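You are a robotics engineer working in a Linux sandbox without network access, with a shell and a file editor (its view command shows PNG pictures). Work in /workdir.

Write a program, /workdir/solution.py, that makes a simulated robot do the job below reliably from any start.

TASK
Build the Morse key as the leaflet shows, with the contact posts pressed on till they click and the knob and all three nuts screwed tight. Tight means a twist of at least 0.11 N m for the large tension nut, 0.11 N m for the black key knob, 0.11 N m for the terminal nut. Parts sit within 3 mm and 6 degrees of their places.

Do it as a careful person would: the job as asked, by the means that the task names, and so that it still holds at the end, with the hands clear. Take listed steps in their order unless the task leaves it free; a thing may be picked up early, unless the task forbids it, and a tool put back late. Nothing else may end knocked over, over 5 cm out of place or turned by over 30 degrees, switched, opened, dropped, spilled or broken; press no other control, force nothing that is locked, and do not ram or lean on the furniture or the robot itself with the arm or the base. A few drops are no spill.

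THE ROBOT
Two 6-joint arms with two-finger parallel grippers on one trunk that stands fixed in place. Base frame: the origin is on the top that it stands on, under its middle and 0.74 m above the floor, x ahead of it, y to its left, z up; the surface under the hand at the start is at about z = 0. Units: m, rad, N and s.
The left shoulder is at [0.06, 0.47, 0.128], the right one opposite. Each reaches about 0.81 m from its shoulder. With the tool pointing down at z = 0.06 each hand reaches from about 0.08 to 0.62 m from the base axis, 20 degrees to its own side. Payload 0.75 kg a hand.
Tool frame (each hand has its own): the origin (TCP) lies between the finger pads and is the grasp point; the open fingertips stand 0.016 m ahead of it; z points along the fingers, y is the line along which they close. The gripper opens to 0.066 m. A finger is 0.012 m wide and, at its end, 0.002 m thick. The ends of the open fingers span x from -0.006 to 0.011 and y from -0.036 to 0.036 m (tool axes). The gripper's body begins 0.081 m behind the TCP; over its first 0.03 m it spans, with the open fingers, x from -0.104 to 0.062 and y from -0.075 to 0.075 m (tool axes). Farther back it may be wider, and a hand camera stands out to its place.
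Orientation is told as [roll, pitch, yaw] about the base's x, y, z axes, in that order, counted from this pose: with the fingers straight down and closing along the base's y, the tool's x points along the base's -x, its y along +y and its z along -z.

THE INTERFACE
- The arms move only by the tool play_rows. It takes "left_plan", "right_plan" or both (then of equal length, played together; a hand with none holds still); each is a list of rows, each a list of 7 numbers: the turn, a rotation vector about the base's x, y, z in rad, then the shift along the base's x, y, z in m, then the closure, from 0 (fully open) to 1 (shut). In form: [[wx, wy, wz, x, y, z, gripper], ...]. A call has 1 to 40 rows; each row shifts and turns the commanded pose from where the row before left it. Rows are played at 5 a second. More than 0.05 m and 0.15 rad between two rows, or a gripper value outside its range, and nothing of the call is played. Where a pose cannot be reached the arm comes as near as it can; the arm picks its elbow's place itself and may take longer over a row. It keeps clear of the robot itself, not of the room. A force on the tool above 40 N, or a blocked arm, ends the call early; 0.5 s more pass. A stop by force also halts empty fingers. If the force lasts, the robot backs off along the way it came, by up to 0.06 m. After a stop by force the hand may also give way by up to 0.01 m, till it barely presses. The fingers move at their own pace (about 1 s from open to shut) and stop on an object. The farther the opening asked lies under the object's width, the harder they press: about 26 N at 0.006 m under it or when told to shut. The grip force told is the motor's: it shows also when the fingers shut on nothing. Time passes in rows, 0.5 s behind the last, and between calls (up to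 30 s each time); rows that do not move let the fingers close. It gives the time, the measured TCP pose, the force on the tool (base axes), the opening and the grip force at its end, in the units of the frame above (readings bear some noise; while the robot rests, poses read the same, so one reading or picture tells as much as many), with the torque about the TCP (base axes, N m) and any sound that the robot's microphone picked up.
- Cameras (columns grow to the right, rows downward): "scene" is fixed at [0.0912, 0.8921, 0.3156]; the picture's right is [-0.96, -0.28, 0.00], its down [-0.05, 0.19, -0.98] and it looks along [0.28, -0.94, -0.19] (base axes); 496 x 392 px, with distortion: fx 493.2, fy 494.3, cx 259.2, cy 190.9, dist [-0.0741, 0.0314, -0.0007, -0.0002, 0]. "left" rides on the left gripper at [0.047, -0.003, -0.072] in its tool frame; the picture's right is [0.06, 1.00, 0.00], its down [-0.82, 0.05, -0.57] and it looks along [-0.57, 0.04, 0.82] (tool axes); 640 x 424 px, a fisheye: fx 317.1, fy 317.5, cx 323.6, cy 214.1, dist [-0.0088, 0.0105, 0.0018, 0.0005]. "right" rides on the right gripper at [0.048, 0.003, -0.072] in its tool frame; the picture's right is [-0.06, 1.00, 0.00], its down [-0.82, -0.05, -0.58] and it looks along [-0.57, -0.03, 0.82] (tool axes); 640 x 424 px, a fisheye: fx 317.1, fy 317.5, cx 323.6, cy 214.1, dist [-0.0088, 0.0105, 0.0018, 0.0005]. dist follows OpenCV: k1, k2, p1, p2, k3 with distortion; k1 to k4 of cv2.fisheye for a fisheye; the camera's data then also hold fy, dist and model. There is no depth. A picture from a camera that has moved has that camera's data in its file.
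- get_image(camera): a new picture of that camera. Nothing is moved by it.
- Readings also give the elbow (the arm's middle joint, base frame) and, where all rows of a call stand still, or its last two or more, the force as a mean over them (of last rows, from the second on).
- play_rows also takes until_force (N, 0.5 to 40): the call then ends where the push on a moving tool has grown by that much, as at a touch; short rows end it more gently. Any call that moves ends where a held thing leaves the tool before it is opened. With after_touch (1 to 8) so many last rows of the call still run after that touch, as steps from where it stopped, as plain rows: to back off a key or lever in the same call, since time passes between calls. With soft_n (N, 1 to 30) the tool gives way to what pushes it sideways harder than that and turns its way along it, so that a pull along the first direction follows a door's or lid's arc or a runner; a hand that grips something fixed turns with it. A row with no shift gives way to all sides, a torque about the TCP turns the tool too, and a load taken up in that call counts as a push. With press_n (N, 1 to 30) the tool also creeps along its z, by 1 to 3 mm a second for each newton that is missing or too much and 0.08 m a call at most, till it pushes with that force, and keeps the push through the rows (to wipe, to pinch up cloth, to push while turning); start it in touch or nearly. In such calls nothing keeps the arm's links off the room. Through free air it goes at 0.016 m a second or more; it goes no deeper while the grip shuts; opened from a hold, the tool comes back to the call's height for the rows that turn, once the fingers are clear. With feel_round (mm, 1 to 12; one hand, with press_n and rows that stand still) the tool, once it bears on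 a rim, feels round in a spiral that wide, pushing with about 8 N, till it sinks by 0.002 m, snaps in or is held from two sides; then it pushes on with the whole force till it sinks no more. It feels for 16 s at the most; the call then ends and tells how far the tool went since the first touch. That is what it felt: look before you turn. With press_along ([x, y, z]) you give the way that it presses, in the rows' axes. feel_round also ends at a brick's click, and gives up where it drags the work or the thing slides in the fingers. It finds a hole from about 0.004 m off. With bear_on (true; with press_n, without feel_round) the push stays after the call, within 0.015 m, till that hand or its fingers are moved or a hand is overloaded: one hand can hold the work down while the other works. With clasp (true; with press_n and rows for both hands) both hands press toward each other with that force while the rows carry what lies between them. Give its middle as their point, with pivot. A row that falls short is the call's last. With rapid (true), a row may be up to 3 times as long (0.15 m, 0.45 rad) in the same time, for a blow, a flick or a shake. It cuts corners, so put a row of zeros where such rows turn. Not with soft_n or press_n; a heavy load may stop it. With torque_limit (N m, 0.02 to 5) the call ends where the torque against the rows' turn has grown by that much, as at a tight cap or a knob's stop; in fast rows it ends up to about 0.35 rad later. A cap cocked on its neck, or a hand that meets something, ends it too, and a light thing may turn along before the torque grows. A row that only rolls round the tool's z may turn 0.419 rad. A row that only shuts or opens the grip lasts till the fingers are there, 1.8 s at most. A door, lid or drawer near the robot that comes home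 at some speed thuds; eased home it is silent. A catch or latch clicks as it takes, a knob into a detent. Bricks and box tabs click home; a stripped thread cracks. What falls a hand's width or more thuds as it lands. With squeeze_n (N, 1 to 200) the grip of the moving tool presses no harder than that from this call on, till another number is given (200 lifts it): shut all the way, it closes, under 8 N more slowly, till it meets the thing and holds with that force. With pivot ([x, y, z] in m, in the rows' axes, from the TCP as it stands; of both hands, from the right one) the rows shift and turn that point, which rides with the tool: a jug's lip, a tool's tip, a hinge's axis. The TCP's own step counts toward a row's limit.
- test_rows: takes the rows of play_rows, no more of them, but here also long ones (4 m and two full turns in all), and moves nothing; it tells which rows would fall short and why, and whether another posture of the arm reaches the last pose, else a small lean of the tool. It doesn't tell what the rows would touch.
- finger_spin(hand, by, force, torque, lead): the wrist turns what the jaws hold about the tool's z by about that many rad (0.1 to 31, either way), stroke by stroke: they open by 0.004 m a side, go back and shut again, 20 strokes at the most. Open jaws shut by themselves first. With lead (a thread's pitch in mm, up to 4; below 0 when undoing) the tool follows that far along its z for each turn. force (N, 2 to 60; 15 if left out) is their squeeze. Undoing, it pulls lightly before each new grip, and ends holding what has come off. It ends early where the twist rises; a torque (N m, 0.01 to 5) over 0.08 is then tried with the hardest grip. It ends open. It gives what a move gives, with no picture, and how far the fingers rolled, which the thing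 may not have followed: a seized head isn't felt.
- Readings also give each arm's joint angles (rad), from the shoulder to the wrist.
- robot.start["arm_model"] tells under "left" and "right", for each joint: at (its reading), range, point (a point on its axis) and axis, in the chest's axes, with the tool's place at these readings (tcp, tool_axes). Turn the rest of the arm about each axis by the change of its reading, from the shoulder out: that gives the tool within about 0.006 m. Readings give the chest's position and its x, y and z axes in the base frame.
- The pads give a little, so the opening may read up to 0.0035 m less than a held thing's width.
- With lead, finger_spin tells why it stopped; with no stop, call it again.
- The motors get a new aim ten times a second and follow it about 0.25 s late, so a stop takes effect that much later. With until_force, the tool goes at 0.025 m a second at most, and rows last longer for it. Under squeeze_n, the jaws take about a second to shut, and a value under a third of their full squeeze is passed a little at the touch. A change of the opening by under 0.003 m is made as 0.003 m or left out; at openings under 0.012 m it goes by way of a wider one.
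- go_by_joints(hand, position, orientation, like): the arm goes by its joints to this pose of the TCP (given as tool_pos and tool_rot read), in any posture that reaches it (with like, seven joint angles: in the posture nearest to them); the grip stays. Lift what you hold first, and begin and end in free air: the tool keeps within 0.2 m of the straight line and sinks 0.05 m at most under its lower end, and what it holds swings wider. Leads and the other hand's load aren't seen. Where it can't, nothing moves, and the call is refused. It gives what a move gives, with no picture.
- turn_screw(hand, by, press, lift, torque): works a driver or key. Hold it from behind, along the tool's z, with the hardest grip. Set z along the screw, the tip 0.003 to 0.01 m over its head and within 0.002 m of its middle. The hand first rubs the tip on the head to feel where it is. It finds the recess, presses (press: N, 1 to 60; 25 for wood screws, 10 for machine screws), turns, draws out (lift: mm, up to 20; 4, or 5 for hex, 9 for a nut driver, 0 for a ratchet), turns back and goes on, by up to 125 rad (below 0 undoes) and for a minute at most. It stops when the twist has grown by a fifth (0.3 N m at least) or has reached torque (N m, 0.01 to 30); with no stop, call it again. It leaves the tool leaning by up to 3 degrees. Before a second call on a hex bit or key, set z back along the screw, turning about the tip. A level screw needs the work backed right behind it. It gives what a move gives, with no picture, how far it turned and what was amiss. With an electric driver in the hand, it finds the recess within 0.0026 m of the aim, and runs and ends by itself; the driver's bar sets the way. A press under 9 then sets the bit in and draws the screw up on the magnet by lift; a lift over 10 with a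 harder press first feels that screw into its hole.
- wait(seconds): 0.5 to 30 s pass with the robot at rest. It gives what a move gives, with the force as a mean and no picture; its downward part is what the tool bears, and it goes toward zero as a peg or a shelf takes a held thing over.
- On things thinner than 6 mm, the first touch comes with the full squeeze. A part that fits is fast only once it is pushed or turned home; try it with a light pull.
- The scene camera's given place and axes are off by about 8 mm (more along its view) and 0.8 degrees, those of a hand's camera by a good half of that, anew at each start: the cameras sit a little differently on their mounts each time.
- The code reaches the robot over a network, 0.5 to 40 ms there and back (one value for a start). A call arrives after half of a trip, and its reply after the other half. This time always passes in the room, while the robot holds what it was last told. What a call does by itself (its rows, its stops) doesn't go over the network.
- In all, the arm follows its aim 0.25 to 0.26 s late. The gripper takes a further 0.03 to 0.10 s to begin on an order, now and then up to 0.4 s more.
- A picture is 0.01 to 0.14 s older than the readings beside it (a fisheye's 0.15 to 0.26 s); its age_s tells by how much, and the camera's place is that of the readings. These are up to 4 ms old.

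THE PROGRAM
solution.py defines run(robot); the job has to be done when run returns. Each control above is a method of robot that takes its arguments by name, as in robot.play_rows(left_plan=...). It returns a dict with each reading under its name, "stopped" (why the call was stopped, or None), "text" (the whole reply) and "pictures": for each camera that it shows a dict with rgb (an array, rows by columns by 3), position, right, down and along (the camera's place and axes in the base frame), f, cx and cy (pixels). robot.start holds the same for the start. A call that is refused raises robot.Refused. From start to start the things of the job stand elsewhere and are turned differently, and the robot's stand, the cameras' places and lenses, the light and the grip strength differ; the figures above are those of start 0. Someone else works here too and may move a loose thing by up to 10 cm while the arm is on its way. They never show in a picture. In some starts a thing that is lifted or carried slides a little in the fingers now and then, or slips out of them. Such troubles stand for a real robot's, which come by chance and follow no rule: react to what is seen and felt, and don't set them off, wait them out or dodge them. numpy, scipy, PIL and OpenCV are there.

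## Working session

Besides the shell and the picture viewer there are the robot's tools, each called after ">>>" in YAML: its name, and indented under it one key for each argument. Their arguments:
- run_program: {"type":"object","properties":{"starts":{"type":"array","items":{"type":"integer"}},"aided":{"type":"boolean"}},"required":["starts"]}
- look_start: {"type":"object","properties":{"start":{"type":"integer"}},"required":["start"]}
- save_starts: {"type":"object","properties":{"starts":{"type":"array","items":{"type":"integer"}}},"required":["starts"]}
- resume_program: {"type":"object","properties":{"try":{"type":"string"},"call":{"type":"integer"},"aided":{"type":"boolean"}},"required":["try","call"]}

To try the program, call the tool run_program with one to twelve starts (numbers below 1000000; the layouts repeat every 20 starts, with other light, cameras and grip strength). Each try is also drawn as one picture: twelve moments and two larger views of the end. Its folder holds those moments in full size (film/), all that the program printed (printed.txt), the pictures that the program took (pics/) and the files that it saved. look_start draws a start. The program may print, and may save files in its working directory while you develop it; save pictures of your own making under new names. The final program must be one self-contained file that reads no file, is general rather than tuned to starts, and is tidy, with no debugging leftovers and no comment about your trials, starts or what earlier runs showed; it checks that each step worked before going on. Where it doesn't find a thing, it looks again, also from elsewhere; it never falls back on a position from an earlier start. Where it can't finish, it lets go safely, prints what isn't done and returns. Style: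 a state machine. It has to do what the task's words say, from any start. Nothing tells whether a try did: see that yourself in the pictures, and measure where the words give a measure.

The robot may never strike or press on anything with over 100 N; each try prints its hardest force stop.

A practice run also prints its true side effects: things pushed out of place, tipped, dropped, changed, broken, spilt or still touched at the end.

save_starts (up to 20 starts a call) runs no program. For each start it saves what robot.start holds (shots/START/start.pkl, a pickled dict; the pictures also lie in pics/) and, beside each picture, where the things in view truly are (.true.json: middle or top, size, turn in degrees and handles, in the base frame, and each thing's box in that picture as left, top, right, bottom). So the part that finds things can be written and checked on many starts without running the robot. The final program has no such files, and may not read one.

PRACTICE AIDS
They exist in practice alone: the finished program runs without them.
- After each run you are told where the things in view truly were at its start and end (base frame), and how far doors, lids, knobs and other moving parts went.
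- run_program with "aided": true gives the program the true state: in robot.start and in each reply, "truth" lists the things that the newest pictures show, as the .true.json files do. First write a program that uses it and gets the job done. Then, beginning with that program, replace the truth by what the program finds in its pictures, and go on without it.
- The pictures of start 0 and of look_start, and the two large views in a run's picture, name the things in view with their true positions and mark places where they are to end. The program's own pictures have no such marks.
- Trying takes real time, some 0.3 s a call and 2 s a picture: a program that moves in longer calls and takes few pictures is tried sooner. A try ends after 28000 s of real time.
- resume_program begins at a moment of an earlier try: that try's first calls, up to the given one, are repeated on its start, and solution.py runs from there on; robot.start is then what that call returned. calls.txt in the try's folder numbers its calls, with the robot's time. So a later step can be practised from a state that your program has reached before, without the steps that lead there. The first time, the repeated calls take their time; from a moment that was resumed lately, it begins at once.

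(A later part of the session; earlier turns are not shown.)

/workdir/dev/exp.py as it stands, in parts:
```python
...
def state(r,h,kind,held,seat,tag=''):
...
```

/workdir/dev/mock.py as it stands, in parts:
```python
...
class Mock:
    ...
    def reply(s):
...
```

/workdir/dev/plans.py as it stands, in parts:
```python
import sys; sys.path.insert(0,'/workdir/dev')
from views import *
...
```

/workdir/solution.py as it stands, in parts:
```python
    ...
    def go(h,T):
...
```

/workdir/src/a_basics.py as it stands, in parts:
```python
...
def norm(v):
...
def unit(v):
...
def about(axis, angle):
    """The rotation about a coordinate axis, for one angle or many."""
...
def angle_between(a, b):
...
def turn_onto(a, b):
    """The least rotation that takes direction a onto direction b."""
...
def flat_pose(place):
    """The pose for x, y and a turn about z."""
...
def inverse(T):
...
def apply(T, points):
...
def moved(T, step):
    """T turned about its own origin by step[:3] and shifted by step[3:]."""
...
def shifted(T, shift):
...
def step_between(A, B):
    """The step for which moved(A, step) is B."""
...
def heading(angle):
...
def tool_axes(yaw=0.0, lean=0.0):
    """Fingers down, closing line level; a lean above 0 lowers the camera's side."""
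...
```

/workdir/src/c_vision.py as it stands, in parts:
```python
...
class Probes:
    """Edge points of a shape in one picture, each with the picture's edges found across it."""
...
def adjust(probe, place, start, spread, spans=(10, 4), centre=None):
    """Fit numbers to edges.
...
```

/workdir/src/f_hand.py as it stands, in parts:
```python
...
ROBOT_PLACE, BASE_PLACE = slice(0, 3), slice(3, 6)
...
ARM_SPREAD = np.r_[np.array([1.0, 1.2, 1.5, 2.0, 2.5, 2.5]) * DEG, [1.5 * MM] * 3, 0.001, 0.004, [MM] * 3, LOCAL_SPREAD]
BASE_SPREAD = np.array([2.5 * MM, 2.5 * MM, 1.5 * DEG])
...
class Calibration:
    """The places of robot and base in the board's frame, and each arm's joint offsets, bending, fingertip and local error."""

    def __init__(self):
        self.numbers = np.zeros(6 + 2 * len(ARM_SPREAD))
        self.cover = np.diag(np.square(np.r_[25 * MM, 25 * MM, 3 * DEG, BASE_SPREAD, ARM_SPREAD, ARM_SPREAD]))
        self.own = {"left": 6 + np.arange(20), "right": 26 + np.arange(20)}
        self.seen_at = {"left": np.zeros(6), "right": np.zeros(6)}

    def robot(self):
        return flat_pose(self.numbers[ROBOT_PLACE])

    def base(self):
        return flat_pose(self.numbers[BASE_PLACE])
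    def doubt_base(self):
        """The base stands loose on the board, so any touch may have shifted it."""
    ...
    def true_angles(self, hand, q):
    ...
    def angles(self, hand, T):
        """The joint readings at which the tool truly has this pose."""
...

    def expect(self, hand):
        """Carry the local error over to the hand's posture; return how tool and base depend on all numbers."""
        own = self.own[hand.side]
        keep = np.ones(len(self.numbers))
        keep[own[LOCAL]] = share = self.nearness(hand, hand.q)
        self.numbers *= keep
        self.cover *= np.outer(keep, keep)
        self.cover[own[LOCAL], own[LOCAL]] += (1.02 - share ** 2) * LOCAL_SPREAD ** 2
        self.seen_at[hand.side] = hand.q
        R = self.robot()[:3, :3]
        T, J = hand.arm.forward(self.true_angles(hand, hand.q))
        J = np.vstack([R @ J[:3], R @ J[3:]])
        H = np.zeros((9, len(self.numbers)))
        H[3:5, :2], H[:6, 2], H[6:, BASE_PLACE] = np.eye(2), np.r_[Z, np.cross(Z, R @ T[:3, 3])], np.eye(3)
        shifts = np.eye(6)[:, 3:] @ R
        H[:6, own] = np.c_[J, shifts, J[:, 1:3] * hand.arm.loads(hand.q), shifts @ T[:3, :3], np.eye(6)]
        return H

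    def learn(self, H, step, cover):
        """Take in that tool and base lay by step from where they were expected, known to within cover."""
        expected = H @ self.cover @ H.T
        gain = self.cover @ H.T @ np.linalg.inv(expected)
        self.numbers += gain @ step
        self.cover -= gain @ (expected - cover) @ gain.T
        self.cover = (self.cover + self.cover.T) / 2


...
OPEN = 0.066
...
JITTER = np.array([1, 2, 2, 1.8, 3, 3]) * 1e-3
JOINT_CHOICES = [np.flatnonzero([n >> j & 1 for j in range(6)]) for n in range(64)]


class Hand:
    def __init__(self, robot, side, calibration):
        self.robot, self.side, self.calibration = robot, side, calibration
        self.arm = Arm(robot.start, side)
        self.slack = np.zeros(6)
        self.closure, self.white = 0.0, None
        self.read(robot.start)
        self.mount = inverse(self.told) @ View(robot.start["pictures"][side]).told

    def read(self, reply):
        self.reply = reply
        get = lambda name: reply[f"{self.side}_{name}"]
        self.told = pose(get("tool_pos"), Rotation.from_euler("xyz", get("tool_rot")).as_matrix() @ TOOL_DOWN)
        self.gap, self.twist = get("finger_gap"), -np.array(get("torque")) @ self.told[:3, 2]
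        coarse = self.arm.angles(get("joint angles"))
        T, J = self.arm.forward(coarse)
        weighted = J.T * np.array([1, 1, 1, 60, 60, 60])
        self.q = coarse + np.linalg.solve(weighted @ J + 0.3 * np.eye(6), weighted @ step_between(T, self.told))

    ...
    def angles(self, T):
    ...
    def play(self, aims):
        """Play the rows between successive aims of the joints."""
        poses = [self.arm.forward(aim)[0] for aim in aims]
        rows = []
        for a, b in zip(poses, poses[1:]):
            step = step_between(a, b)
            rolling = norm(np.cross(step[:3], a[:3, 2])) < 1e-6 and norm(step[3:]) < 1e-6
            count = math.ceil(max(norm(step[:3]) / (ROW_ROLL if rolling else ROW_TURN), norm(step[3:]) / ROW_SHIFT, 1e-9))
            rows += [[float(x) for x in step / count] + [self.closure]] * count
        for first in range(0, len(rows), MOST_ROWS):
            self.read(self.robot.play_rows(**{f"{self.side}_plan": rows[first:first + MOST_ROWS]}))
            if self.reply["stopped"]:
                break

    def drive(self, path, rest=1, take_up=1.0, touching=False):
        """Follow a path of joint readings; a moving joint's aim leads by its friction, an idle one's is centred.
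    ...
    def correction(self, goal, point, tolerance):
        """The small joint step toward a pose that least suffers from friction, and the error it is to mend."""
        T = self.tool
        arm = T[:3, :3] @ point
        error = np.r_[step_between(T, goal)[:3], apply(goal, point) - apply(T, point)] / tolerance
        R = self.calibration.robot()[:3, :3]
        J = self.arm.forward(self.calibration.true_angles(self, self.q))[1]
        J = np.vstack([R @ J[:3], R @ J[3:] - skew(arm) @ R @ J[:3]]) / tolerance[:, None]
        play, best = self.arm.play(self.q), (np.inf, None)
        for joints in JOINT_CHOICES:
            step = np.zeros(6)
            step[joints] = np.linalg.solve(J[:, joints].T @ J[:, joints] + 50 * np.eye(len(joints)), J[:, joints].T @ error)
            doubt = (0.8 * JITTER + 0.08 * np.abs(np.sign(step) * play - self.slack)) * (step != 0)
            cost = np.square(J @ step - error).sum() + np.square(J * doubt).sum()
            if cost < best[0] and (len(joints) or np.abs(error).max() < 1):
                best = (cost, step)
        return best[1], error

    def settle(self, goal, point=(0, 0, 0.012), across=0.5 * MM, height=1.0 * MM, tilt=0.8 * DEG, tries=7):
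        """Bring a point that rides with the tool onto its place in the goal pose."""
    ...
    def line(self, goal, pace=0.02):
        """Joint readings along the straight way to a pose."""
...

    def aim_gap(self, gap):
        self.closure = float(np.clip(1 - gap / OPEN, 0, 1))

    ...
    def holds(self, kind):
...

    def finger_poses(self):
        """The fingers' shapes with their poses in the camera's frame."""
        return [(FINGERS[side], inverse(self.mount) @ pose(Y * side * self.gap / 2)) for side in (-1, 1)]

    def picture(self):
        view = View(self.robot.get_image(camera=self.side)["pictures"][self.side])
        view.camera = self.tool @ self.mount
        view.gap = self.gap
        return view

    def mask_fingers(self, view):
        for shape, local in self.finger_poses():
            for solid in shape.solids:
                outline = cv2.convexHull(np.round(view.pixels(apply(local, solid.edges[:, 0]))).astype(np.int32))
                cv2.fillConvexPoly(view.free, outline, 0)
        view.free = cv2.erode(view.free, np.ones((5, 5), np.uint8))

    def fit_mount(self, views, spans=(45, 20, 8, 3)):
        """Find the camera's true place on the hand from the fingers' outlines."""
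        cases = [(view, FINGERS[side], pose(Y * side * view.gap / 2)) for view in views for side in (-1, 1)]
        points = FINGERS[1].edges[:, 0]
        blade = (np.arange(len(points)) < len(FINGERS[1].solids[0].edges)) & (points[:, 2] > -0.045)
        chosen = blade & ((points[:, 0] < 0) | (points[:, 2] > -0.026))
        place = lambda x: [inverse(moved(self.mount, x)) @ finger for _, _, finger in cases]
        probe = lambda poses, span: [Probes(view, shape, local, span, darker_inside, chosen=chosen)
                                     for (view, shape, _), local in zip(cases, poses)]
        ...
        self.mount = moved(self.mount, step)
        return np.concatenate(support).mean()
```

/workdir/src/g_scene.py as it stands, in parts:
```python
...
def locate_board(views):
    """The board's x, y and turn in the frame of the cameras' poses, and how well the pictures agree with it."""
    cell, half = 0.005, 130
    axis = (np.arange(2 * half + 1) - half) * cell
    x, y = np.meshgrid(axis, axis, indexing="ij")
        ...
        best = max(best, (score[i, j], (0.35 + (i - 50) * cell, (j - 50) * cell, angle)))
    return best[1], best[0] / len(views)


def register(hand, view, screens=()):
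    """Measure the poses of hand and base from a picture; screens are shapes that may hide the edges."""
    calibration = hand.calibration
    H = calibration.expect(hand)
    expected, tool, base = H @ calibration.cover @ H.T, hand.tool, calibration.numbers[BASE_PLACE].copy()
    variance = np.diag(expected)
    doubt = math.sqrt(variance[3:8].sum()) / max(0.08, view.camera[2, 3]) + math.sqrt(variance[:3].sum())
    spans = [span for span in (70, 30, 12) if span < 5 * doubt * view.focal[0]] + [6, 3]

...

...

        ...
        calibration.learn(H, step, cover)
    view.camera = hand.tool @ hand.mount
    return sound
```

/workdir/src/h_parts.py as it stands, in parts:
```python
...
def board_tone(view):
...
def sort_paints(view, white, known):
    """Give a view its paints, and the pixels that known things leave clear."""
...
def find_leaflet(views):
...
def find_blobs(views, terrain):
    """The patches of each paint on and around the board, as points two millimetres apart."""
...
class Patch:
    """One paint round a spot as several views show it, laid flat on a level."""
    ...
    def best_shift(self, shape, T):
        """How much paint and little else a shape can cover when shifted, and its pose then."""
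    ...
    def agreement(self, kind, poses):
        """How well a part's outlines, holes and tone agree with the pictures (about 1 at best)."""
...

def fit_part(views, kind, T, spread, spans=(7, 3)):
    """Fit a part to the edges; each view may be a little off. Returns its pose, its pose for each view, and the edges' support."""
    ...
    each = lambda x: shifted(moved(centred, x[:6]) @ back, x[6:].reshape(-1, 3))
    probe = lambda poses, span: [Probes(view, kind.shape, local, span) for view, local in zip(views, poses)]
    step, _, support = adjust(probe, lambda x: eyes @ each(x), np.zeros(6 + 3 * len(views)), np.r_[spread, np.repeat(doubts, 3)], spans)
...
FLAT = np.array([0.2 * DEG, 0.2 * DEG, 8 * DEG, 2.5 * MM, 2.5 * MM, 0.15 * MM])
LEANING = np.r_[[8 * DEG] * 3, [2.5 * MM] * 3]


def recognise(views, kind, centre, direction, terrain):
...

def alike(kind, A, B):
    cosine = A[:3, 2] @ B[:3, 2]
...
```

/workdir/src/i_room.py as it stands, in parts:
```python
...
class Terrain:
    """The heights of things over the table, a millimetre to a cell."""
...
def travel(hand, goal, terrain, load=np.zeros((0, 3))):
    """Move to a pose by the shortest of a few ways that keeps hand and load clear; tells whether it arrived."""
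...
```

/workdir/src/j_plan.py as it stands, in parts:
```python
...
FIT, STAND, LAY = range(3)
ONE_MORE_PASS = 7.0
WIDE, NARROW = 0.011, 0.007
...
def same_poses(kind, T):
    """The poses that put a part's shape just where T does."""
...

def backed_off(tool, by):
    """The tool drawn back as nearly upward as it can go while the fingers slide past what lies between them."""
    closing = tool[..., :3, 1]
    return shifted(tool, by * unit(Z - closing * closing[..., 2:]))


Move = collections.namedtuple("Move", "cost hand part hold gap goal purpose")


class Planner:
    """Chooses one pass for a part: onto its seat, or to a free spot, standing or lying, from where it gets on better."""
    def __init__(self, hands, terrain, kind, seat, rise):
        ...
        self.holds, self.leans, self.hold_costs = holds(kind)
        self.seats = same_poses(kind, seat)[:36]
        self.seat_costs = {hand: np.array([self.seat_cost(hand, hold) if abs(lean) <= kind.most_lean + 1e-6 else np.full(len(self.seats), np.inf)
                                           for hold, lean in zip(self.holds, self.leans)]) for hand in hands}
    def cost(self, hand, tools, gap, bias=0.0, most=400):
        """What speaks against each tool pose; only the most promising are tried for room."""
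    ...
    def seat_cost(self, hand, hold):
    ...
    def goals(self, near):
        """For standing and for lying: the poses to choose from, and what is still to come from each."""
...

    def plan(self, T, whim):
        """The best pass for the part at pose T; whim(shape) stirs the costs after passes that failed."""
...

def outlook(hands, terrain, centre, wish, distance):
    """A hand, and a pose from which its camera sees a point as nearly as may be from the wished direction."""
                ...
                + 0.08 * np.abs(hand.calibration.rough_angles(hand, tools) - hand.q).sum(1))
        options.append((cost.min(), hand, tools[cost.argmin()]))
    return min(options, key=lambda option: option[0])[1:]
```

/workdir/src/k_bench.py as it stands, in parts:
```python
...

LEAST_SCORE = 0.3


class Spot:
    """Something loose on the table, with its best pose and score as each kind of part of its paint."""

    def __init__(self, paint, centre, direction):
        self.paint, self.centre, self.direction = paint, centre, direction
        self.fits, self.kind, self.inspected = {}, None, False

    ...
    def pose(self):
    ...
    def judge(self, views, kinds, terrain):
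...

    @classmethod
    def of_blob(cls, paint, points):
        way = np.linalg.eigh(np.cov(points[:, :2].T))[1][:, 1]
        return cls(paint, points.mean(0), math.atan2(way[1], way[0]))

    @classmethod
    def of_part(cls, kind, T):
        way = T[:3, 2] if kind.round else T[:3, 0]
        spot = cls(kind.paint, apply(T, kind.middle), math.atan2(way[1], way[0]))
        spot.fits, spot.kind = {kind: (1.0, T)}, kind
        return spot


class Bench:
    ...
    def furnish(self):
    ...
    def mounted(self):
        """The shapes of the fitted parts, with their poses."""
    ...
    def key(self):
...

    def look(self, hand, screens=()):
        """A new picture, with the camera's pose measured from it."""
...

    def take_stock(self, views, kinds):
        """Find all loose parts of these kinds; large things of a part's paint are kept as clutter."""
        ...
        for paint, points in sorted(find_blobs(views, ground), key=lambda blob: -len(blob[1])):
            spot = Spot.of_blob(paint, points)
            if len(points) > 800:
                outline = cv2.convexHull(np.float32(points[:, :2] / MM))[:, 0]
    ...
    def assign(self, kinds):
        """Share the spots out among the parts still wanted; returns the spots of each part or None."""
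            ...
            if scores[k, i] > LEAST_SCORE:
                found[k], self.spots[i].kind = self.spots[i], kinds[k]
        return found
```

```bash
cd /workdir && python - <<'E'
import re
def sub(fn,a,b,n=1):
    s=open(fn).read(); assert s.count(a)>=1,(fn,a); open(fn,'w').write(s.replace(a,b) if n==0 else s.replace(a,b,n))
f='src/f_hand.py'
sub(f,'''    def __init__(self):
        self.numbers = np.zeros(6 + 2 * len(ARM_SPREAD))
        self.cover = np.diag(np.square(np.r_[25 * MM, 25 * MM, 3 * DEG, BASE_SPREAD, ARM_SPREAD, ARM_SPREAD]))
        self.own = {"left": 6 + np.arange(20), "right": 26 + np.arange(20)}
        self.seen_at = {"left": np.zeros(6), "right": np.zeros(6)}
''','''    def __init__(self):
        self.own = {"left": 6 + np.arange(20), "right": 26 + np.arange(20)}
        self.seen_at = {"left": np.zeros(6), "right": np.zeros(6)}
        self.begin((0, 0, 0))

    def begin(self, board):
        """Start afresh from the board's rough place in the robot's frame."""
        self.numbers = np.r_[inverse(flat_pose(board))[:2, 3], -board[2], np.zeros(3 + 2 * len(ARM_SPREAD))]
        self.cover = np.diag(np.square(np.r_[25 * MM, 25 * MM, 3 * DEG, BASE_SPREAD, ARM_SPREAD, ARM_SPREAD]))
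''')
sub(f,'''    def expect(self, hand):
        """Carry the local error over to the hand's posture; return how tool and base depend on all numbers."""''','''    def expect(self, hand, q):
        """Carry the local error over to this posture; return how tool and base depend on all numbers."""''')
s=open(f).read(); i=s.index('    def expect'); j=s.index('    def learn'); s=s[:i]+s[i:j].replace('hand.q','q')+s[j:]; open(f,'w').write(s)
sub(f,'self.closure, self.white = 0.0, None','self.closure, self.white, self.clicked = 0.0, None, False')
sub(f,'''        self.reply = reply
        get =''','''        self.stopped = reply.get("stopped")
        self.clicked |= "click" in reply.get("text", "").lower()
        get =''')
sub(f,'self.reply["stopped"]','self.stopped',0)
sub(f,'''    def aim_gap(self, gap):''','''    def above(self, goal):
        return self.tool[2, 3] - goal[2, 3]

    def lower(self, goal, push=0.0, pace=0.004, home=None):
        """Go straight down to a pose, then aim up to push beyond it until the tool is home; tells whether it is."""
        home = home or (lambda: self.above(goal) < MM)
        self.drive(self.line(goal, pace), touching=True)
        for beyond in np.arange(2 * MM, push + 1e-6, 2 * MM):
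            if self.stopped or home():
                break
            self.drive([self.angles(shifted(goal, -Z * beyond))], touching=True)
        return home()

    def relax(self):
        self.drive([self.q])

    def back_off(self, by):
        self.drive(self.line(backed_off(self.tool, by), 0.012))

    def roll(self, by):
        """Turn the last joint alone; the others keep their aims."""
        aim = self.q + self.arm.sag(self.q) + self.slack
        end = aim + np.eye(6)[5] * by
        self.play([aim, end])
        self.slack = np.zeros(6) - self.arm.sag(self.q) + (0 if self.stopped else end - self.q)

    def mean_twist(self, count):
        readings = []
        for _ in range(count):
            self.play([self.q] * 2)
            readings.append(self.twist)
        return np.mean(readings)

    def aim_gap(self, gap):''')
sub(f,'self.slack = np.zeros(6) - self.arm.sag(self.q) + (0 if self.stopped else end - self.q)','self.slack = (self.q if self.stopped else end) - self.q - self.arm.sag(self.q)')
sub(f,'''    def finger_poses(self):
        """The fingers' shapes with their poses in the camera's frame."""
        return [(FINGERS[side], inverse(self.mount) @ pose(Y * side * self.gap / 2)) for side in (-1, 1)]
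''','''    def finger_poses(self, gap):
        """The fingers' shapes with their poses in the camera's frame."""
        return [(FINGERS[side], inverse(self.mount) @ pose(Y * side * gap / 2)) for side in (-1, 1)]
''')
sub(f,'        view.gap = self.gap\n','        view.hand, view.q, view.gap = self, self.q, self.gap\n')
sub(f,'in self.finger_poses():','in self.finger_poses(view.gap):')
sub(f,'''        return np.concatenate(support).mean()
''','''        return np.concatenate(support).mean()

    def fit_held(self, view, kind, held):
        """The pose of the held part in the tool's frame and the edges' support; it may have slid or swung."""
        pads, camera, fingers = pose(PADS), inverse(self.mount), self.finger_poses(view.gap)
        moved_by = lambda x: moved(pads, x) @ inverse(pads) @ held
        probe = lambda poses, span: [Probes(view, kind.shape, poses[0], span, any_contrast, fingers)]
        best = (-1.0, held)
        for swing, slide in [(0, 0), (0, 4), (15, 0), (-15, 0), (15, 4), (-15, 4), (32, 2), (-32, 2)]:
            start = np.r_[Y * swing * DEG, slide * MM * (Z @ self.tool[:3, :3]) * (-1, 0, -1)]
            step, _, support = adjust(probe, lambda x: [camera @ moved_by(x)], start, HELD_SPREAD, (14, 8, 4))
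            score = support[0].sum() / (len(support[0]) + 3) - 0.04 * bool(swing or slide)
            best = max(best, (score, moved_by(step)), key=lambda option: option[0])
            if best[0] > 0.58:
                break
        return best
''')
sub(f,'''JOINT_CHOICES =''','''PADS = np.array([1.5, 0, 13]) * MM
HELD_SPREAD = np.r_[np.array([1.5, 4, 1.5]) * DEG, np.array([2, 0.7, 1.2]) * MM]
JOINT_CHOICES =''')
sub(f,'''class Hand:
''','''def backed_off(tool, by):
    """The tool drawn back as nearly upward as it can go while the fingers slide past what lies between them."""
    closing = tool[..., :3, 1]
    return shifted(tool, by * unit(Z - closing * closing[..., 2:]))


class Hand:
''')
j='src/j_plan.py'
s=open(j).read(); a=s.index('def backed_off'); b=s.index('Move = '); s=s[:a]+s[b:]; open(j,'w').write(s)
g='src/g_scene.py'
sub(g,'''def register(hand, view, screens=()):''','def register(view, screens=()):')
sub(g,'''    calibration = hand.calibration
    H = calibration.expect(hand)
    expected, tool, base = H @ calibration.cover @ H.T, hand.tool, calibration.numbers[BASE_PLACE].copy()''','''    hand, calibration = view.hand, view.hand.calibration
    H = calibration.expect(hand, view.q)
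    expected, tool, base = H @ calibration.cover @ H.T, calibration.tool(hand, view.q), calibration.numbers[BASE_PLACE].copy()''')
sub(g,'max(0.08, view.camera[2, 3])','max(0.08, (tool @ hand.mount)[2, 3])')
sub(g,'    view.camera = hand.tool @ hand.mount','    view.camera = calibration.tool(hand, view.q) @ hand.mount')
h='src/h_parts.py'
sub(h,'def fit_part(views, kind, T, spread, spans=(7, 3)):','def fit_part(views, kind, T, spread, spans=(7, 3), screens=()):')
sub(h,'''    probe = lambda poses, span: [Probes(view, kind.shape, local, span) for view, local in zip(views, poses)]''','''    hiding = [[(shape, eye @ place) for shape, place in screens] for eye in eyes]
    probe = lambda poses, span: [Probes(view, kind.shape, local, span, screens=own) for view, local, own in zip(views, poses, hiding)]''')
sub(h,'''def alike(''','''def confirm(view, kind, T):
    """The score and pose of a part that is expected close to pose T."""
    patch = Patch([view], kind.paint, apply(T, kind.middle), 0.016 + 1.15 * max(kind.radius, kind.height))
    options = []
    for start in (T, patch.best_shift(kind.shape, T)[1]):
        found, poses, support = fit_part([view], kind, start, NEARLY, (12, 6, 3))
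        options.append((patch.agreement(kind, poses) + 0.5 * (support - 0.6), found))
    return max(options, key=lambda option: option[0])


def alike(''')
sub(h,'''LEANING = np.r_[[8 * DEG] * 3, [2.5 * MM] * 3]
''','''LEANING = np.r_[[8 * DEG] * 3, [2.5 * MM] * 3]
NEARLY = np.array([0.3 * DEG, 0.3 * DEG, 4 * DEG, 2.5 * MM, 2.5 * MM, 0.3 * MM])
''')
s=open(j).read(); a=s.index('    def plan(self'); b=s.index('def outlook')
s=s[:a]+'''    def fitting(self, move, seat_costs):
        """The move that takes the part, so gripped, to its seat; its goal counts from the seat."""
        return move._replace(cost=move.cost + seat_costs.min(), goal=self.seat_turns[seat_costs.argmin()], purpose=FIT)

    def putting_down(self, move, best):
        """A move that takes the part, so gripped, to a free spot, if it is better than the best so far."""
        self.choices = self.choices or self.goals(move.part[:3, 3])
        for purpose, (poses, onward) in self.choices.items():
            for drop, extra in ((0.5 * MM, 0), (2.5 * MM, 1.5)):
                bias = np.where(move.cost + extra + onward < best.cost, move.cost + extra + onward, np.inf)
                costs = self.cost(move.hand, shifted(poses @ move.hold, Z * drop), NARROW, bias, 150)
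                if len(costs) and costs.min() < best.cost:
                    best = move._replace(cost=costs.min(), goal=shifted(poses[costs.argmin()], Z * drop), purpose=purpose)
        return best

    def plan(self, T, whim):
        """The best pass for the part at pose T; whim(shape) stirs the costs after passes that failed."""
        parts = same_poses(self.kind, T)
        tools = parts[:, None] @ self.holds
        takes = []
        for hand, (gap, extra) in itertools.product(self.hands, [(WIDE, 0), (NARROW, 1)]):
            costs = self.cost(hand, tools, gap, self.hold_costs + extra + whim(tools.shape[:2]), 4000)
            takes += [(Move(costs[i, k], hand, parts[i], self.holds[k], gap, None, None), k)
                      for k, i in enumerate(costs.argmin(0)) if np.isfinite(costs[i, k])]
        takes.sort(key=lambda take: take[0].cost)
        best = min([NO_MOVE] + [self.fitting(move, self.seat_costs[move.hand][k]) for move, k in takes], key=lambda move: move.cost)
        least, tried = min(costs.min() for costs in self.seat_costs.values()) + ONE_MORE_PASS, set()
        for move, k in takes:
            if move.cost + least < best.cost and (move.hand, k) not in tried:
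                tried.add((move.hand, k))
                best = self.putting_down(move, best)
        return best

    def plan_on(self, move, may_fit):
        """The best way on for a part that is in the hand already."""
        move = move._replace(cost=0.0)
        may_fit = may_fit and angle_between(move.hold[:3, 2], -Z) < self.kind.most_lean + 5 * DEG
        return self.putting_down(move, self.fitting(move, self.seat_cost(move.hand, move.hold)) if may_fit else NO_MOVE)


'''+s[b:]
s=s.replace('''        self.seats = same_poses(kind, seat)[:36]
''','''        self.seat_turns, self.choices = same_poses(kind, np.eye(4))[:36], None
        self.seats = seat @ self.seat_turns
''').replace('''cost hand part hold gap goal purpose")
''','''cost hand part hold gap goal purpose")
NO_MOVE = Move(np.inf, *[None] * 6)
''')
open(j,'w').write(s)
k='src/k_bench.py'
s=open(k).read(); a=s.index('    def look(self'); b=s.index('    def take_stock')
s=s[:a]+'''    def study(self, view, screens=()):
        """Measure a picture's camera pose and sort its paints."""
        view.hand.mask_fingers(view)
        register(view, self.mounted() + list(screens))
        self.paint(view)
        return view

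    def paint(self, view):
        white = board_tone(view)
        view.hand.white = view.hand.white if white is None else white
        sort_paints(view, view.hand.white, [(LEAFLET, self.leaflet), (LABELS, np.eye(4))] + self.key())

    def follow_lever(self, view, screens=()):
        """The fitted lever has some play, so its pose is measured anew."""
        index = [kind for kind, _ in self.fitted].index(LEVER)
        others = self.mounted()
        found, _, support = fit_part([view], LEVER, others.pop(index)[1], LEVER_PLAY, (10, 5, 3), others + list(screens))
        if support > 0.35:
            self.fitted[index] = (LEVER, inverse(self.calibration.base()) @ found)

    def review(self, spot, views, kinds):
        """Judge a spot again from close views; tells whether a part is still there."""
        ground = self.ground()
        near = [points for paint, points in find_blobs(views, ground) if paint == spot.paint and len(points) < 1600
                and np.linalg.norm((points - spot.centre)[:, :2], axis=1).min() < 0.012]
        if near:
            points = min(near, key=lambda points: norm((points.mean(0) - spot.centre)[:2]))
            if norm((points.mean(0) - spot.centre)[:2]) > 0.006 or spot.kind is LEVER:
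                spot.move_to(points)
        spot.inspected = bool(near) and spot.judge(views, kinds, ground)
        return spot.inspected

'''+s[b:]
s=s.replace('''LEAST_SCORE = 0.3
''','''LEAST_SCORE = 0.3
LEVER_PLAY = np.array([0.5 * DEG, 0.5 * DEG, 2 * DEG, MM, MM, 0.3 * MM])
''')
s=s.replace('''    @classmethod
    def of_blob(cls, paint, points):
        way = np.linalg.eigh(np.cov(points[:, :2].T))[1][:, 1]
        return cls(paint, points.mean(0), math.atan2(way[1], way[0]))
''','''    def move_to(self, points):
        way = np.linalg.eigh(np.cov(points[:, :2].T))[1][:, 1]
        self.centre, self.direction = points.mean(0), math.atan2(way[1], way[0])

    def settle_as(self, kind):
        """Take the pose found for this kind as the spot's own."""
        T = self.fits[kind][1]
        way = T[:3, 2] if kind.round else T[:3, 0]
        self.kind, self.centre = kind, apply(T, kind.middle)
        if abs(way[2]) < 0.9:
            self.direction = math.atan2(way[1], way[0])
''')
s=s.replace('''        way = T[:3, 2] if kind.round else T[:3, 0]
        spot = cls(kind.paint, apply(T, kind.middle), math.atan2(way[1], way[0]))
        spot.fits, spot.kind = {kind: (1.0, T)}, kind
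        return spot
''','''        spot = cls(kind.paint)
        spot.fits = {kind: (1.0, T)}
        spot.settle_as(kind)
        return spot
''')
s=s.replace('''    def __init__(self, paint, centre, direction):
        self.paint, self.centre, self.direction = paint, centre, direction
''','''    def __init__(self, paint):
        self.paint, self.centre, self.direction = paint, None, 0.0
''')
s=s.replace('''            spot = Spot.of_blob(paint, points)
''','''            spot = Spot(paint)
            spot.move_to(points)
''')
s=s.replace('''                found[k], self.spots[i].kind = self.spots[i], kinds[k]
''','''                found[k] = self.spots[i]
                found[k].settle_as(kinds[k])
''')
open(k,'w').write(s)
E
cat > src/l_job.py <<'E'
# --------------------------------------------------------------------------
# The job
# --------------------------------------------------------------------------

SIDES = {"left": 1, "right": -1}
OVERVIEWS = [(0.27, 0.22, 0.28), (0.22, 0.18, 0.34), (0.33, 0.2, 0.24)]
# Where each hand surveys its half of the board: x, y, yaw and the fingers' opening.
SURVEY = [(-0.13, 0.17, 0, OPEN), (-0.01, 0.17, 0, 0.04), (0.11, 0.17, 0, OPEN),
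          (0, 0.07, -1.57, 0.02), (0, 0.19, -1.57, OPEN), (0, 0.31, -1.57, OPEN)]
SURVEY_SHIFTS = [(0, 0, 0.15), (0.02, 0.05, 0.13), (-0.05, -0.04, 0.17)]
MOST_SETBACKS, MOST_PASSES = 12, 14
PITCH, STROKE, PIECE = 0.8 * MM, 2.8, 0.41
TIGHT, SEATED = 0.11, 0.05


class State(enum.Enum):
    (LOCATE, SURVEY, CHOOSE, INSPECT, PLAN, PICK, CARRY, SET_DOWN, INSERT, PRESS, SCREW, TIGHTEN, CHECK,
     FINISH, GIVE_UP, END) = range(16)


class Job:
    """The state machine: each state is a method that returns the next state."""

    def __init__(self, robot):
        self.robot, self.calibration = robot, Calibration()
        self.hands = [Hand(robot, side, self.calibration) for side in SIDES]
        self.bench = Bench(self.calibration)
        self.random = np.random.default_rng(0)
        self.state, self.done, self.surveys = State.LOCATE, 0, 0
        self.hand = self.spot = self.move = self.held = self.trouble = None
        self.begin_step()

    def advance(self):
        self.state = getattr(self, self.state.name.lower())()

    def begin_step(self):
        self.setbacks = self.passes = self.misses = self.slips = 0
        self.turned, self.free_twists, self.twists = 0.0, [], []

    @property
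    def step(self):
        return STEPS[self.done]

    @property
    def kind(self):
        return self.step.kind

    def wanted(self):
        return [step.kind for step in STEPS[self.done:]]

    def goal(self):
        """Where the part in hand is to go."""
        return self.bench.seat(self.step) @ self.move.goal if self.move.purpose == FIT else self.move.goal

    def planner(self):
        return Planner(self.hands, self.bench.terrain(self.spot), self.kind, self.bench.seat(self.step), self.step.rise)

    def setback(self, trouble, state):
        self.trouble, self.setbacks = trouble, self.setbacks + 1
        return state if self.setbacks <= MOST_SETBACKS else State.GIVE_UP

    def park(self, hand):
        place = self.calibration.robot() @ pose((0.27, SIDES[hand.side] * 0.42, 0.2), tool_axes())
        if norm(hand.tool[:3, 3] - place[:3, 3]) > 0.03:
            travel(hand, place, self.bench.terrain())

    def use(self, hand):
        """Work with this hand from now on; the other gets out of the way."""
        if hand is not self.hand:
            self.park(self.hands[1 - self.hands.index(hand)])
        self.hand = hand
        return hand

    def look_at(self, centre, wish, distance, hands):
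        terrain = self.bench.terrain()
        hand, tool = outlook(hands, terrain, centre, wish, distance, self.hand)
        self.use(hand).aim_gap(OPEN)
        travel(hand, tool, terrain)
        return self.bench.study(hand.picture())

    def look_at_held(self):
        """Measure the part in the fingers and its seat from one picture; tells whether the part was made out."""
        view = self.hand.picture()
        support, held = self.hand.fit_held(view, self.kind, self.held)
        if support > 0.33:
            self.held = held
        self.bench.study(view, [(self.kind.shape, self.hand.tool @ self.held)])
        if self.step.on_lever and self.move.purpose == FIT:
            self.bench.follow_lever(view, [(self.kind.shape, self.hand.tool @ self.held)])
        return support > 0.33

    def let_go(self, clearance=0.0):
        """Open the fingers and draw them back over the part and over what it sits on."""
        self.hand.relax()
        self.hand.grip(self.kind.width + NARROW)
        self.hand.back_off(max(0.025, clearance))
        self.held = None

    def lose_part(self):
        self.held = None
        self.hand.back_off(0.03)
        return self.setback(f"the {self.kind.name} slipped from the fingers", State.SURVEY)

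    # ---- Finding things

    def locate(self):
        """Find the board from high above, and each camera's place on its hand."""
        x, y, z = OVERVIEWS[self.setbacks % len(OVERVIEWS)]
        self.calibration.begin((0, 0, 0))
        for hand in sorted(self.hands, key=lambda hand: SIDES[hand.side] * hand.told[1, 3]):
            travel(hand, pose((x, SIDES[hand.side] * y, z), tool_axes()), Terrain([]))
        self.overviews = [hand.picture() for hand in self.hands]
        for hand, view in zip(self.hands, self.overviews):
            hand.fit_mount([view])
            view.camera = hand.tool @ hand.mount
            hand.mask_fingers(view)
        self.calibration.begin(locate_board(self.overviews))
        if not all([register(view) for view in self.overviews]):
            return self.setback("the board was not found", State.LOCATE)
        self.bench.furnish()
        return State.SURVEY

    def survey(self):
        """Look over the whole table and take stock of the loose parts."""
        dx, dy, height = SURVEY_SHIFTS[self.surveys % len(SURVEY_SHIFTS)]
        terrain, views = self.bench.terrain(), list(self.overviews)
        for hand in sorted(self.hands, key=lambda hand: hand is not self.hand):
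            side = SIDES[self.use(hand).side]
            for x, y, yaw, gap in SURVEY:
                hand.aim_gap(gap)
                travel(hand, pose((x + dx, side * (y + dy), height), tool_axes(side * yaw)), terrain)
                views.append(hand.picture())
            if self.overviews:
                hand.fit_mount([view for view in views if view.hand is hand], (12, 6, 3))
        for view in views:
            view.hand.mask_fingers(view)
        for view in views * (2 if self.overviews else 1):
            register(view, self.bench.mounted())
        if self.overviews:
            self.bench.leaflet = find_leaflet(views)
        for view in views:
            self.bench.paint(view)
        self.bench.take_stock(views, set(self.wanted()))
        self.surveys, self.overviews = self.surveys + 1, []
        return State.CHOOSE

    def choose(self):
        if self.done == len(STEPS):
            return State.FINISH
        self.spot = self.bench.assign(self.wanted())[0]
        if self.spot is None:
            return self.setback(f"the {self.kind.name} was not found", State.SURVEY)
        return State.PLAN if self.spot.inspected else State.INSPECT

    def inspect(self):
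        """Make sure what the chosen thing is and how it lies, from close by and from two sides."""
        spot, views = self.spot, []
        distance = 0.056 + 0.8 * max(0, self.kind.radius - 0.02)
        for way in (1, -1):
            wish = way * heading(spot.direction + (math.pi / 2 if self.kind is LEVER else 0)) + 1.1 * Z
            views.append(self.look_at(spot.centre, wish, distance, [self.hand] if views else self.hands))
        if not self.bench.review(spot, views, set(self.wanted())):
            self.bench.spots.remove(spot)
        return State.CHOOSE

    # ---- Moving a part

    def plan(self):
        self.passes += 1
        self.move = self.planner().plan(self.spot.pose, lambda shape: self.random.exponential(0.7 * self.setbacks, shape[1:]))
        if self.move.hand is None or self.passes > MOST_PASSES:
            self.trouble = f"no way was found to bring the {self.kind.name} to its place"
            return State.GIVE_UP
        return State.PICK

    def pick(self):
        move, kind = self.move, self.kind
        hand = self.use(move.hand)
        hand.aim_gap(kind.width + move.gap)
        travel(hand, backed_off(move.part @ move.hold, 0.03), self.bench.terrain())
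        score, part = confirm(self.bench.study(hand.picture()), kind, move.part)
        if score < LEAST_SCORE:
            self.spot.inspected = False
            return self.setback(f"the {kind.name} was not where it had been seen", State.CHOOSE)
        grasp = part @ move.hold
        hand.drive(hand.line(backed_off(grasp, 0.004), 0.009))
        hand.settle(grasp, PADS, across=0.7 * MM, height=0.7 * MM, tilt=1.2 * DEG)
        hand.grip(0)
        if not hand.holds(kind):
            hand.grip(kind.width + move.gap)
            hand.back_off(0.03)
            self.spot.inspected = False
            return self.setback(f"the {kind.name} could not be gripped", State.CHOOSE)
        self.held = between_fingers(kind, inverse(hand.tool) @ part)
        self.bench.spots.remove(self.spot)
        hand.back_off(0.015)
        return State.CARRY

    def carry(self):
        """Bring the part over its goal; if it sits otherwise in the fingers than planned, plan anew."""
        hand, move = self.hand, self.move
        over = 0.012 + self.step.rise * (move.purpose == FIT)
        if hand.holds(self.kind):
            travel(hand, shifted(self.goal() @ inverse(self.held), Z * over), self.bench.terrain(), apply(self.held, self.kind.points))
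        if not hand.holds(self.kind):
            return self.lose_part()
        seen = self.look_at_held()
        change = step_between(pose(PADS), self.held @ move.hold @ pose(PADS))
        if (not seen and move.purpose == FIT) or norm(change[:3]) > 7 * DEG or norm(change[3:]) > 0.004:
            self.move = self.planner().plan_on(move._replace(hold=inverse(self.held)), seen)
            if self.move.hand is None:
                self.move = move._replace(hold=inverse(self.held), goal=move.part, purpose=LAY)
            return State.CARRY
        return State.INSERT if move.purpose == FIT else State.SET_DOWN

    def set_down(self):
        hand, goal = self.hand, self.goal()
        tool = goal @ inverse(self.held)
        hand.drive(hand.line(shifted(tool, Z * 0.004), 0.005))
        hand.settle(shifted(tool, Z * 0.003), PADS, across=2 * MM, height=1.5 * MM, tilt=1.2 * DEG, tries=3)
        hand.lower(shifted(tool, -Z * MM), 0.002, 0.002)
        part = hand.tool @ self.held
        self.let_go()
        goal = shifted(goal, np.r_[(part - goal)[:2, 3], BOARD_TOP - apply(goal, self.kind.shape.corners)[:, 2].min()])
        self.bench.spots.append(Spot.of_part(self.kind, goal))
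        self.bench.spots[-1].inspected = self.move.purpose == STAND
        return State.CHOOSE

    # ---- Fitting a part

    def insert(self):
        """Set the part's hole over the pin's tip, enter it, and lower the part to its seat or to the thread."""
        hand, step = self.hand, self.step
        aside = heading(2.4 * self.misses) * MM * (self.misses > 1)
        tool_at = lambda height: shifted(self.goal() @ inverse(self.held), aside + Z * height)
        hand.drive(hand.line(tool_at(step.rise + 0.004), 0.005))
        hand.settle(tool_at(step.rise + 0.003), self.held[:3, 3], across=MM, height=1.5 * MM, tries=3)
        self.look_at_held()
        hand.settle(tool_at(step.rise + 0.0025), self.held[:3, 3], height=1.2 * MM)
        hand.clicked = False
        hand.lower(tool_at(step.rise - 0.004), 0.002, 0.002)
        entered = hand.above(tool_at(step.rise)) < -2 * MM
        if entered:
            hand.lower(tool_at(step.thread - 0.5 * MM), 0.006)
        self.calibration.doubt_base()
        if not hand.holds(self.kind):
            return self.lose_part()
        if not entered:
            self.misses += 1
            hand.drive(hand.line(tool_at(step.rise + 0.008), 0.005))
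            self.look_at_held()
            return self.setback(f"the {self.kind.name} did not go onto its pin", State.INSERT)
        if self.kind is POST:
            return State.PRESS
        if step.thread:
            self.height = step.thread + max(0, hand.above(tool_at(step.thread)))
            hand.relax()
            hand.grip(self.kind.width + 0.009)
            self.held = None
            return State.SCREW
        self.let_go(step.rise - self.kind.heights[0] + 0.016)
        return State.CHECK

    def press(self):
        """Press a post home: first as it is held, then with the shut fingertips on its top."""
        hand, clicked = self.hand, lambda: self.hand.clicked
        if self.held is not None:
            hand.lower(self.goal() @ inverse(self.held), 0.008, home=clicked)
            self.let_go()
        else:
            top = shifted(hand.tool, apply(self.goal(), Z * POST.height) - apply(hand.tool, FINGERTIPS))
            hand.grip(0)
            self.bench.study(hand.picture())
            top = shifted(hand.tool, apply(self.goal(), Z * POST.height) - apply(hand.tool, FINGERTIPS))
            hand.drive(hand.line(shifted(top, Z * 0.007), 0.006))
            hand.settle(shifted(top, Z * 0.006), FINGERTIPS)
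            hand.lower(top, 0.02, home=clicked)
            hand.back_off(0.025)
        self.calibration.doubt_base()
        return State.CHECK if clicked() else self.setback("the contact post did not click", State.PRESS)

    def take_hold(self, roll, forward):
        """Grip the threaded part with the wrist's last joint at roll and its axis on the part's, or by forward behind it."""
        hand, kind = self.hand, self.kind
        hand.roll(roll - hand.q[5])
        view = self.bench.study(hand.picture())
        if self.step.on_lever:
            self.bench.follow_lever(view, [(kind.shape, shifted(self.goal(), Z * self.height))])
        expected = shifted(self.goal(), Z * self.height)
        part, _, support = fit_part([view], kind, expected, ON_THREAD, (10, 5, 3), self.bench.mounted())
        grip = apply(part if support > 0.35 else expected, Z * kind.heights[0])
        pads = np.array([forward, 0, PADS[2] - 0.5 * MM])
        hand.settle(upright_tool(hand, grip, roll) @ pose(-pads), pads, across=0.6 * MM, tilt=1.2 * DEG)
        hand.grip(0)
        self.calibration.doubt_base()
        return hand.holds(kind)

    def release(self):
        self.hand.grip(self.kind.width + 0.009)
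        self.hand.relax()

    def screw(self):
        """One stroke: at one go where the thread surely runs free, else in pieces, feeling for the seat."""
        hand, thread = self.hand, 2 * math.pi * self.step.thread / PITCH
        if self.turned > 2 * thread + 4 * math.pi:
            self.trouble = f"the {self.kind.name} did not come to its seat"
            return State.GIVE_UP
        if not self.take_hold(-STROKE, 0.7 * MM):
            self.release()
            return self.setback(f"the {self.kind.name} could not be gripped for screwing", State.SCREW)
        if self.turned < 2 * math.pi or self.height > self.step.thread + MM:
            hand.drive([hand.angles(shifted(hand.tool, -Z * (0.002 + max(0, self.height - self.step.thread))))], touching=True)
        seated = False
        while hand.q[5] < STROKE - 0.1 and not seated and hand.holds(self.kind):
            by = min(STROKE - hand.q[5], max(PIECE, thread - FREE_MARGIN - self.turned))
            hand.roll(by)
            self.turned += by
            seated = len(self.free_twists) > 1 and hand.twist - np.median(self.free_twists) > SEATED \
                and hand.mean_twist(2) - np.median(self.free_twists) > SEATED
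            if not seated:
                self.free_twists.append(hand.twist)
        self.height = max(0.0, self.step.thread - PITCH * self.turned / (2 * math.pi)) * (not seated)
        self.release()
        return State.TIGHTEN if seated else State.SCREW

    def tighten(self):
        """One short, brisk stroke with a fresh grip, till the twist has surely been enough."""
        hand = self.hand
        if self.take_hold(min(hand.q[5], STROKE - PIECE), 2.5 * MM):
            hand.roll(PIECE)
            self.twists.append(hand.mean_twist(3) - np.median(self.free_twists))
        self.release()
        self.slips += 1
        sure = np.mean(sorted(self.twists)[-2:]) if self.twists else 0.0
        if sure > TIGHT + 0.05 or (self.slips >= 4 and sure > TIGHT + 0.01) or (self.slips >= 8 and sure > TIGHT - 0.01):
            hand.back_off(0.025)
            return State.CHECK
        if len(self.twists) > 1 and sure < SEATED:
            self.slips, self.twists = 0, []
            return self.setback(f"the {self.kind.name} did not come to its seat", State.SCREW)
        self.trouble = f"the {self.kind.name} could not be made tight"
        return State.TIGHTEN if self.slips < 10 else State.GIVE_UP

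    def check(self):
        """See from the side that the part sits on its seat."""
        kind, seat = self.kind, self.goal()
        across = unit(np.cross(Z, seat[:3, 0])) if kind is LEVER else unit((self.hand.tool @ self.hand.mount - seat)[:3, 3] * (1, 1, 0))
        view = self.look_at(apply(seat, kind.middle), across + Z, 0.06 + 0.5 * kind.radius, [self.hand])
        if self.step.on_lever:
            self.bench.follow_lever(view, [(kind.shape, seat)])
        seat = self.goal()
        trials = [fit_part([view], kind, shifted(seat, Z * height), ON_SEAT, (7, 3), self.bench.mounted())
                  for height in np.arange(0, self.step.rise + 0.003, 0.003)]
        part, _, support = max(trials, key=lambda trial: trial[2] + 0.08 * (trial is trials[0]))
        if support < 0.3:
            return self.setback(f"the {kind.name} was not seen on its seat", State.SURVEY)
        if abs(part[2, 3] - seat[2, 3]) > 0.0025:
            self.trouble = f"the {kind.name} does not sit down on its seat"
            return State.GIVE_UP
        self.bench.fitted.append((kind, inverse(self.calibration.base()) @ (part if kind is LEVER else seat)))
        self.done += 1
        self.begin_step()
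        return State.CHOOSE

    # ---- Ending

    def finish(self):
        self.park(self.hand)
        print("The Morse key is built.")
        return State.END

    def give_up(self):
        """Put down what is held, draw the hands away and tell what is left."""
        print(f"Not done: {', '.join(kind.name for kind in self.wanted())} ({self.trouble}).")
        if self.hand is not None:
            self.hand.back_off(0.03)
            self.park(self.hand)
        return State.END


def run(robot):
    job = Job(robot)
    while job.state is not State.END:
        job.advance()
E
python - <<'E'
def sub(fn,a,b,n=1):
    s=open(fn).read(); assert s.count(a)>=1,(fn,a); open(fn,'w').write(s.replace(a,b) if n==0 else s.replace(a,b,n))
l='/workdir/src/l_job.py'; j='/workdir/src/j_plan.py'
sub(l,'''            top = shifted(hand.tool, apply(self.goal(), Z * POST.height) - apply(hand.tool, FINGERTIPS))
            hand.grip(0)''','''            hand.grip(0)''')
sub(l,'''PITCH, STROKE, PIECE = 0.8 * MM, 2.8, 0.41
''','''PITCH, STROKE, PIECE, FREE_MARGIN = 0.8 * MM, 2.8, 0.41, 7.0
FINGERTIPS = np.array([3.2, 0, 16]) * MM
ON_SEAT = np.array([1.5 * DEG, 1.5 * DEG, 2 * DEG, 0.7 * MM, 0.7 * MM, 1.5 * MM])
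ON_THREAD = np.array([0.5 * DEG, 0.5 * DEG, 0.5 * DEG, MM, MM, 0.3 * MM])
''')
sub(j,'''def outlook(hands, terrain, centre, wish, distance):''','''def between_fingers(kind, held):
    """A part's pose in the tool's frame once the shut fingers have centred it and squared it up."""
    grip = apply(inverse(held), PADS) * ((0, 0, 1) if kind.round else (1, 0, 1))
    facing = unit(Y - held[:3, 2] * held[1, 2]) if kind.round else held[:3, 1] * np.sign(held[1, 1])
    return pose(apply(held, grip) * (1, 0, 1), turn_onto(facing, Y) @ held[:3, :3]) @ pose(-grip)


def upright_tool(hand, point, roll):
    """A pose at a point with the last joint at roll, as nearly upright as the arm's reach allows."""
    outward = unit((point - apply(hand.calibration.robot(), hand.arm.shoulder)) * (1, 1, 0))
    for lean in np.arange(12) * DEG:
        T = pose(point, tool_axes(math.atan2(outward[1], outward[0]), lean))
        q = hand.angles(T @ pose(-PADS))
        if hand.calibration.true_angles(hand, q)[2] > 0.58:
            break
    return T @ pose(R=about(2, roll - q[5]))


def outlook(hands, terrain, centre, wish, distance, in_use):''')
sub(j,'''options.append((cost.min(), hand, tools[cost.argmin()]))''','''options.append((cost.min() + 0.7 * (hand is not in_use), hand, tools[cost.argmin()]))''')
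sub('/workdir/src/g_scene.py','''    """The board's x, y and turn in the frame of the cameras' poses, and how well the pictures agree with it."""''','''    """The board's x, y and turn in the frame of the cameras' poses."""''')
sub('/workdir/src/g_scene.py','return best[1], best[0] / len(views)','return best[1]')
import sys; sys.path.insert(0,'/workdir/dev')
from lib import *
print(tool_axes(0,.3)[:,2])
E
```

```text
[ 0.3   0.   -0.96]
```

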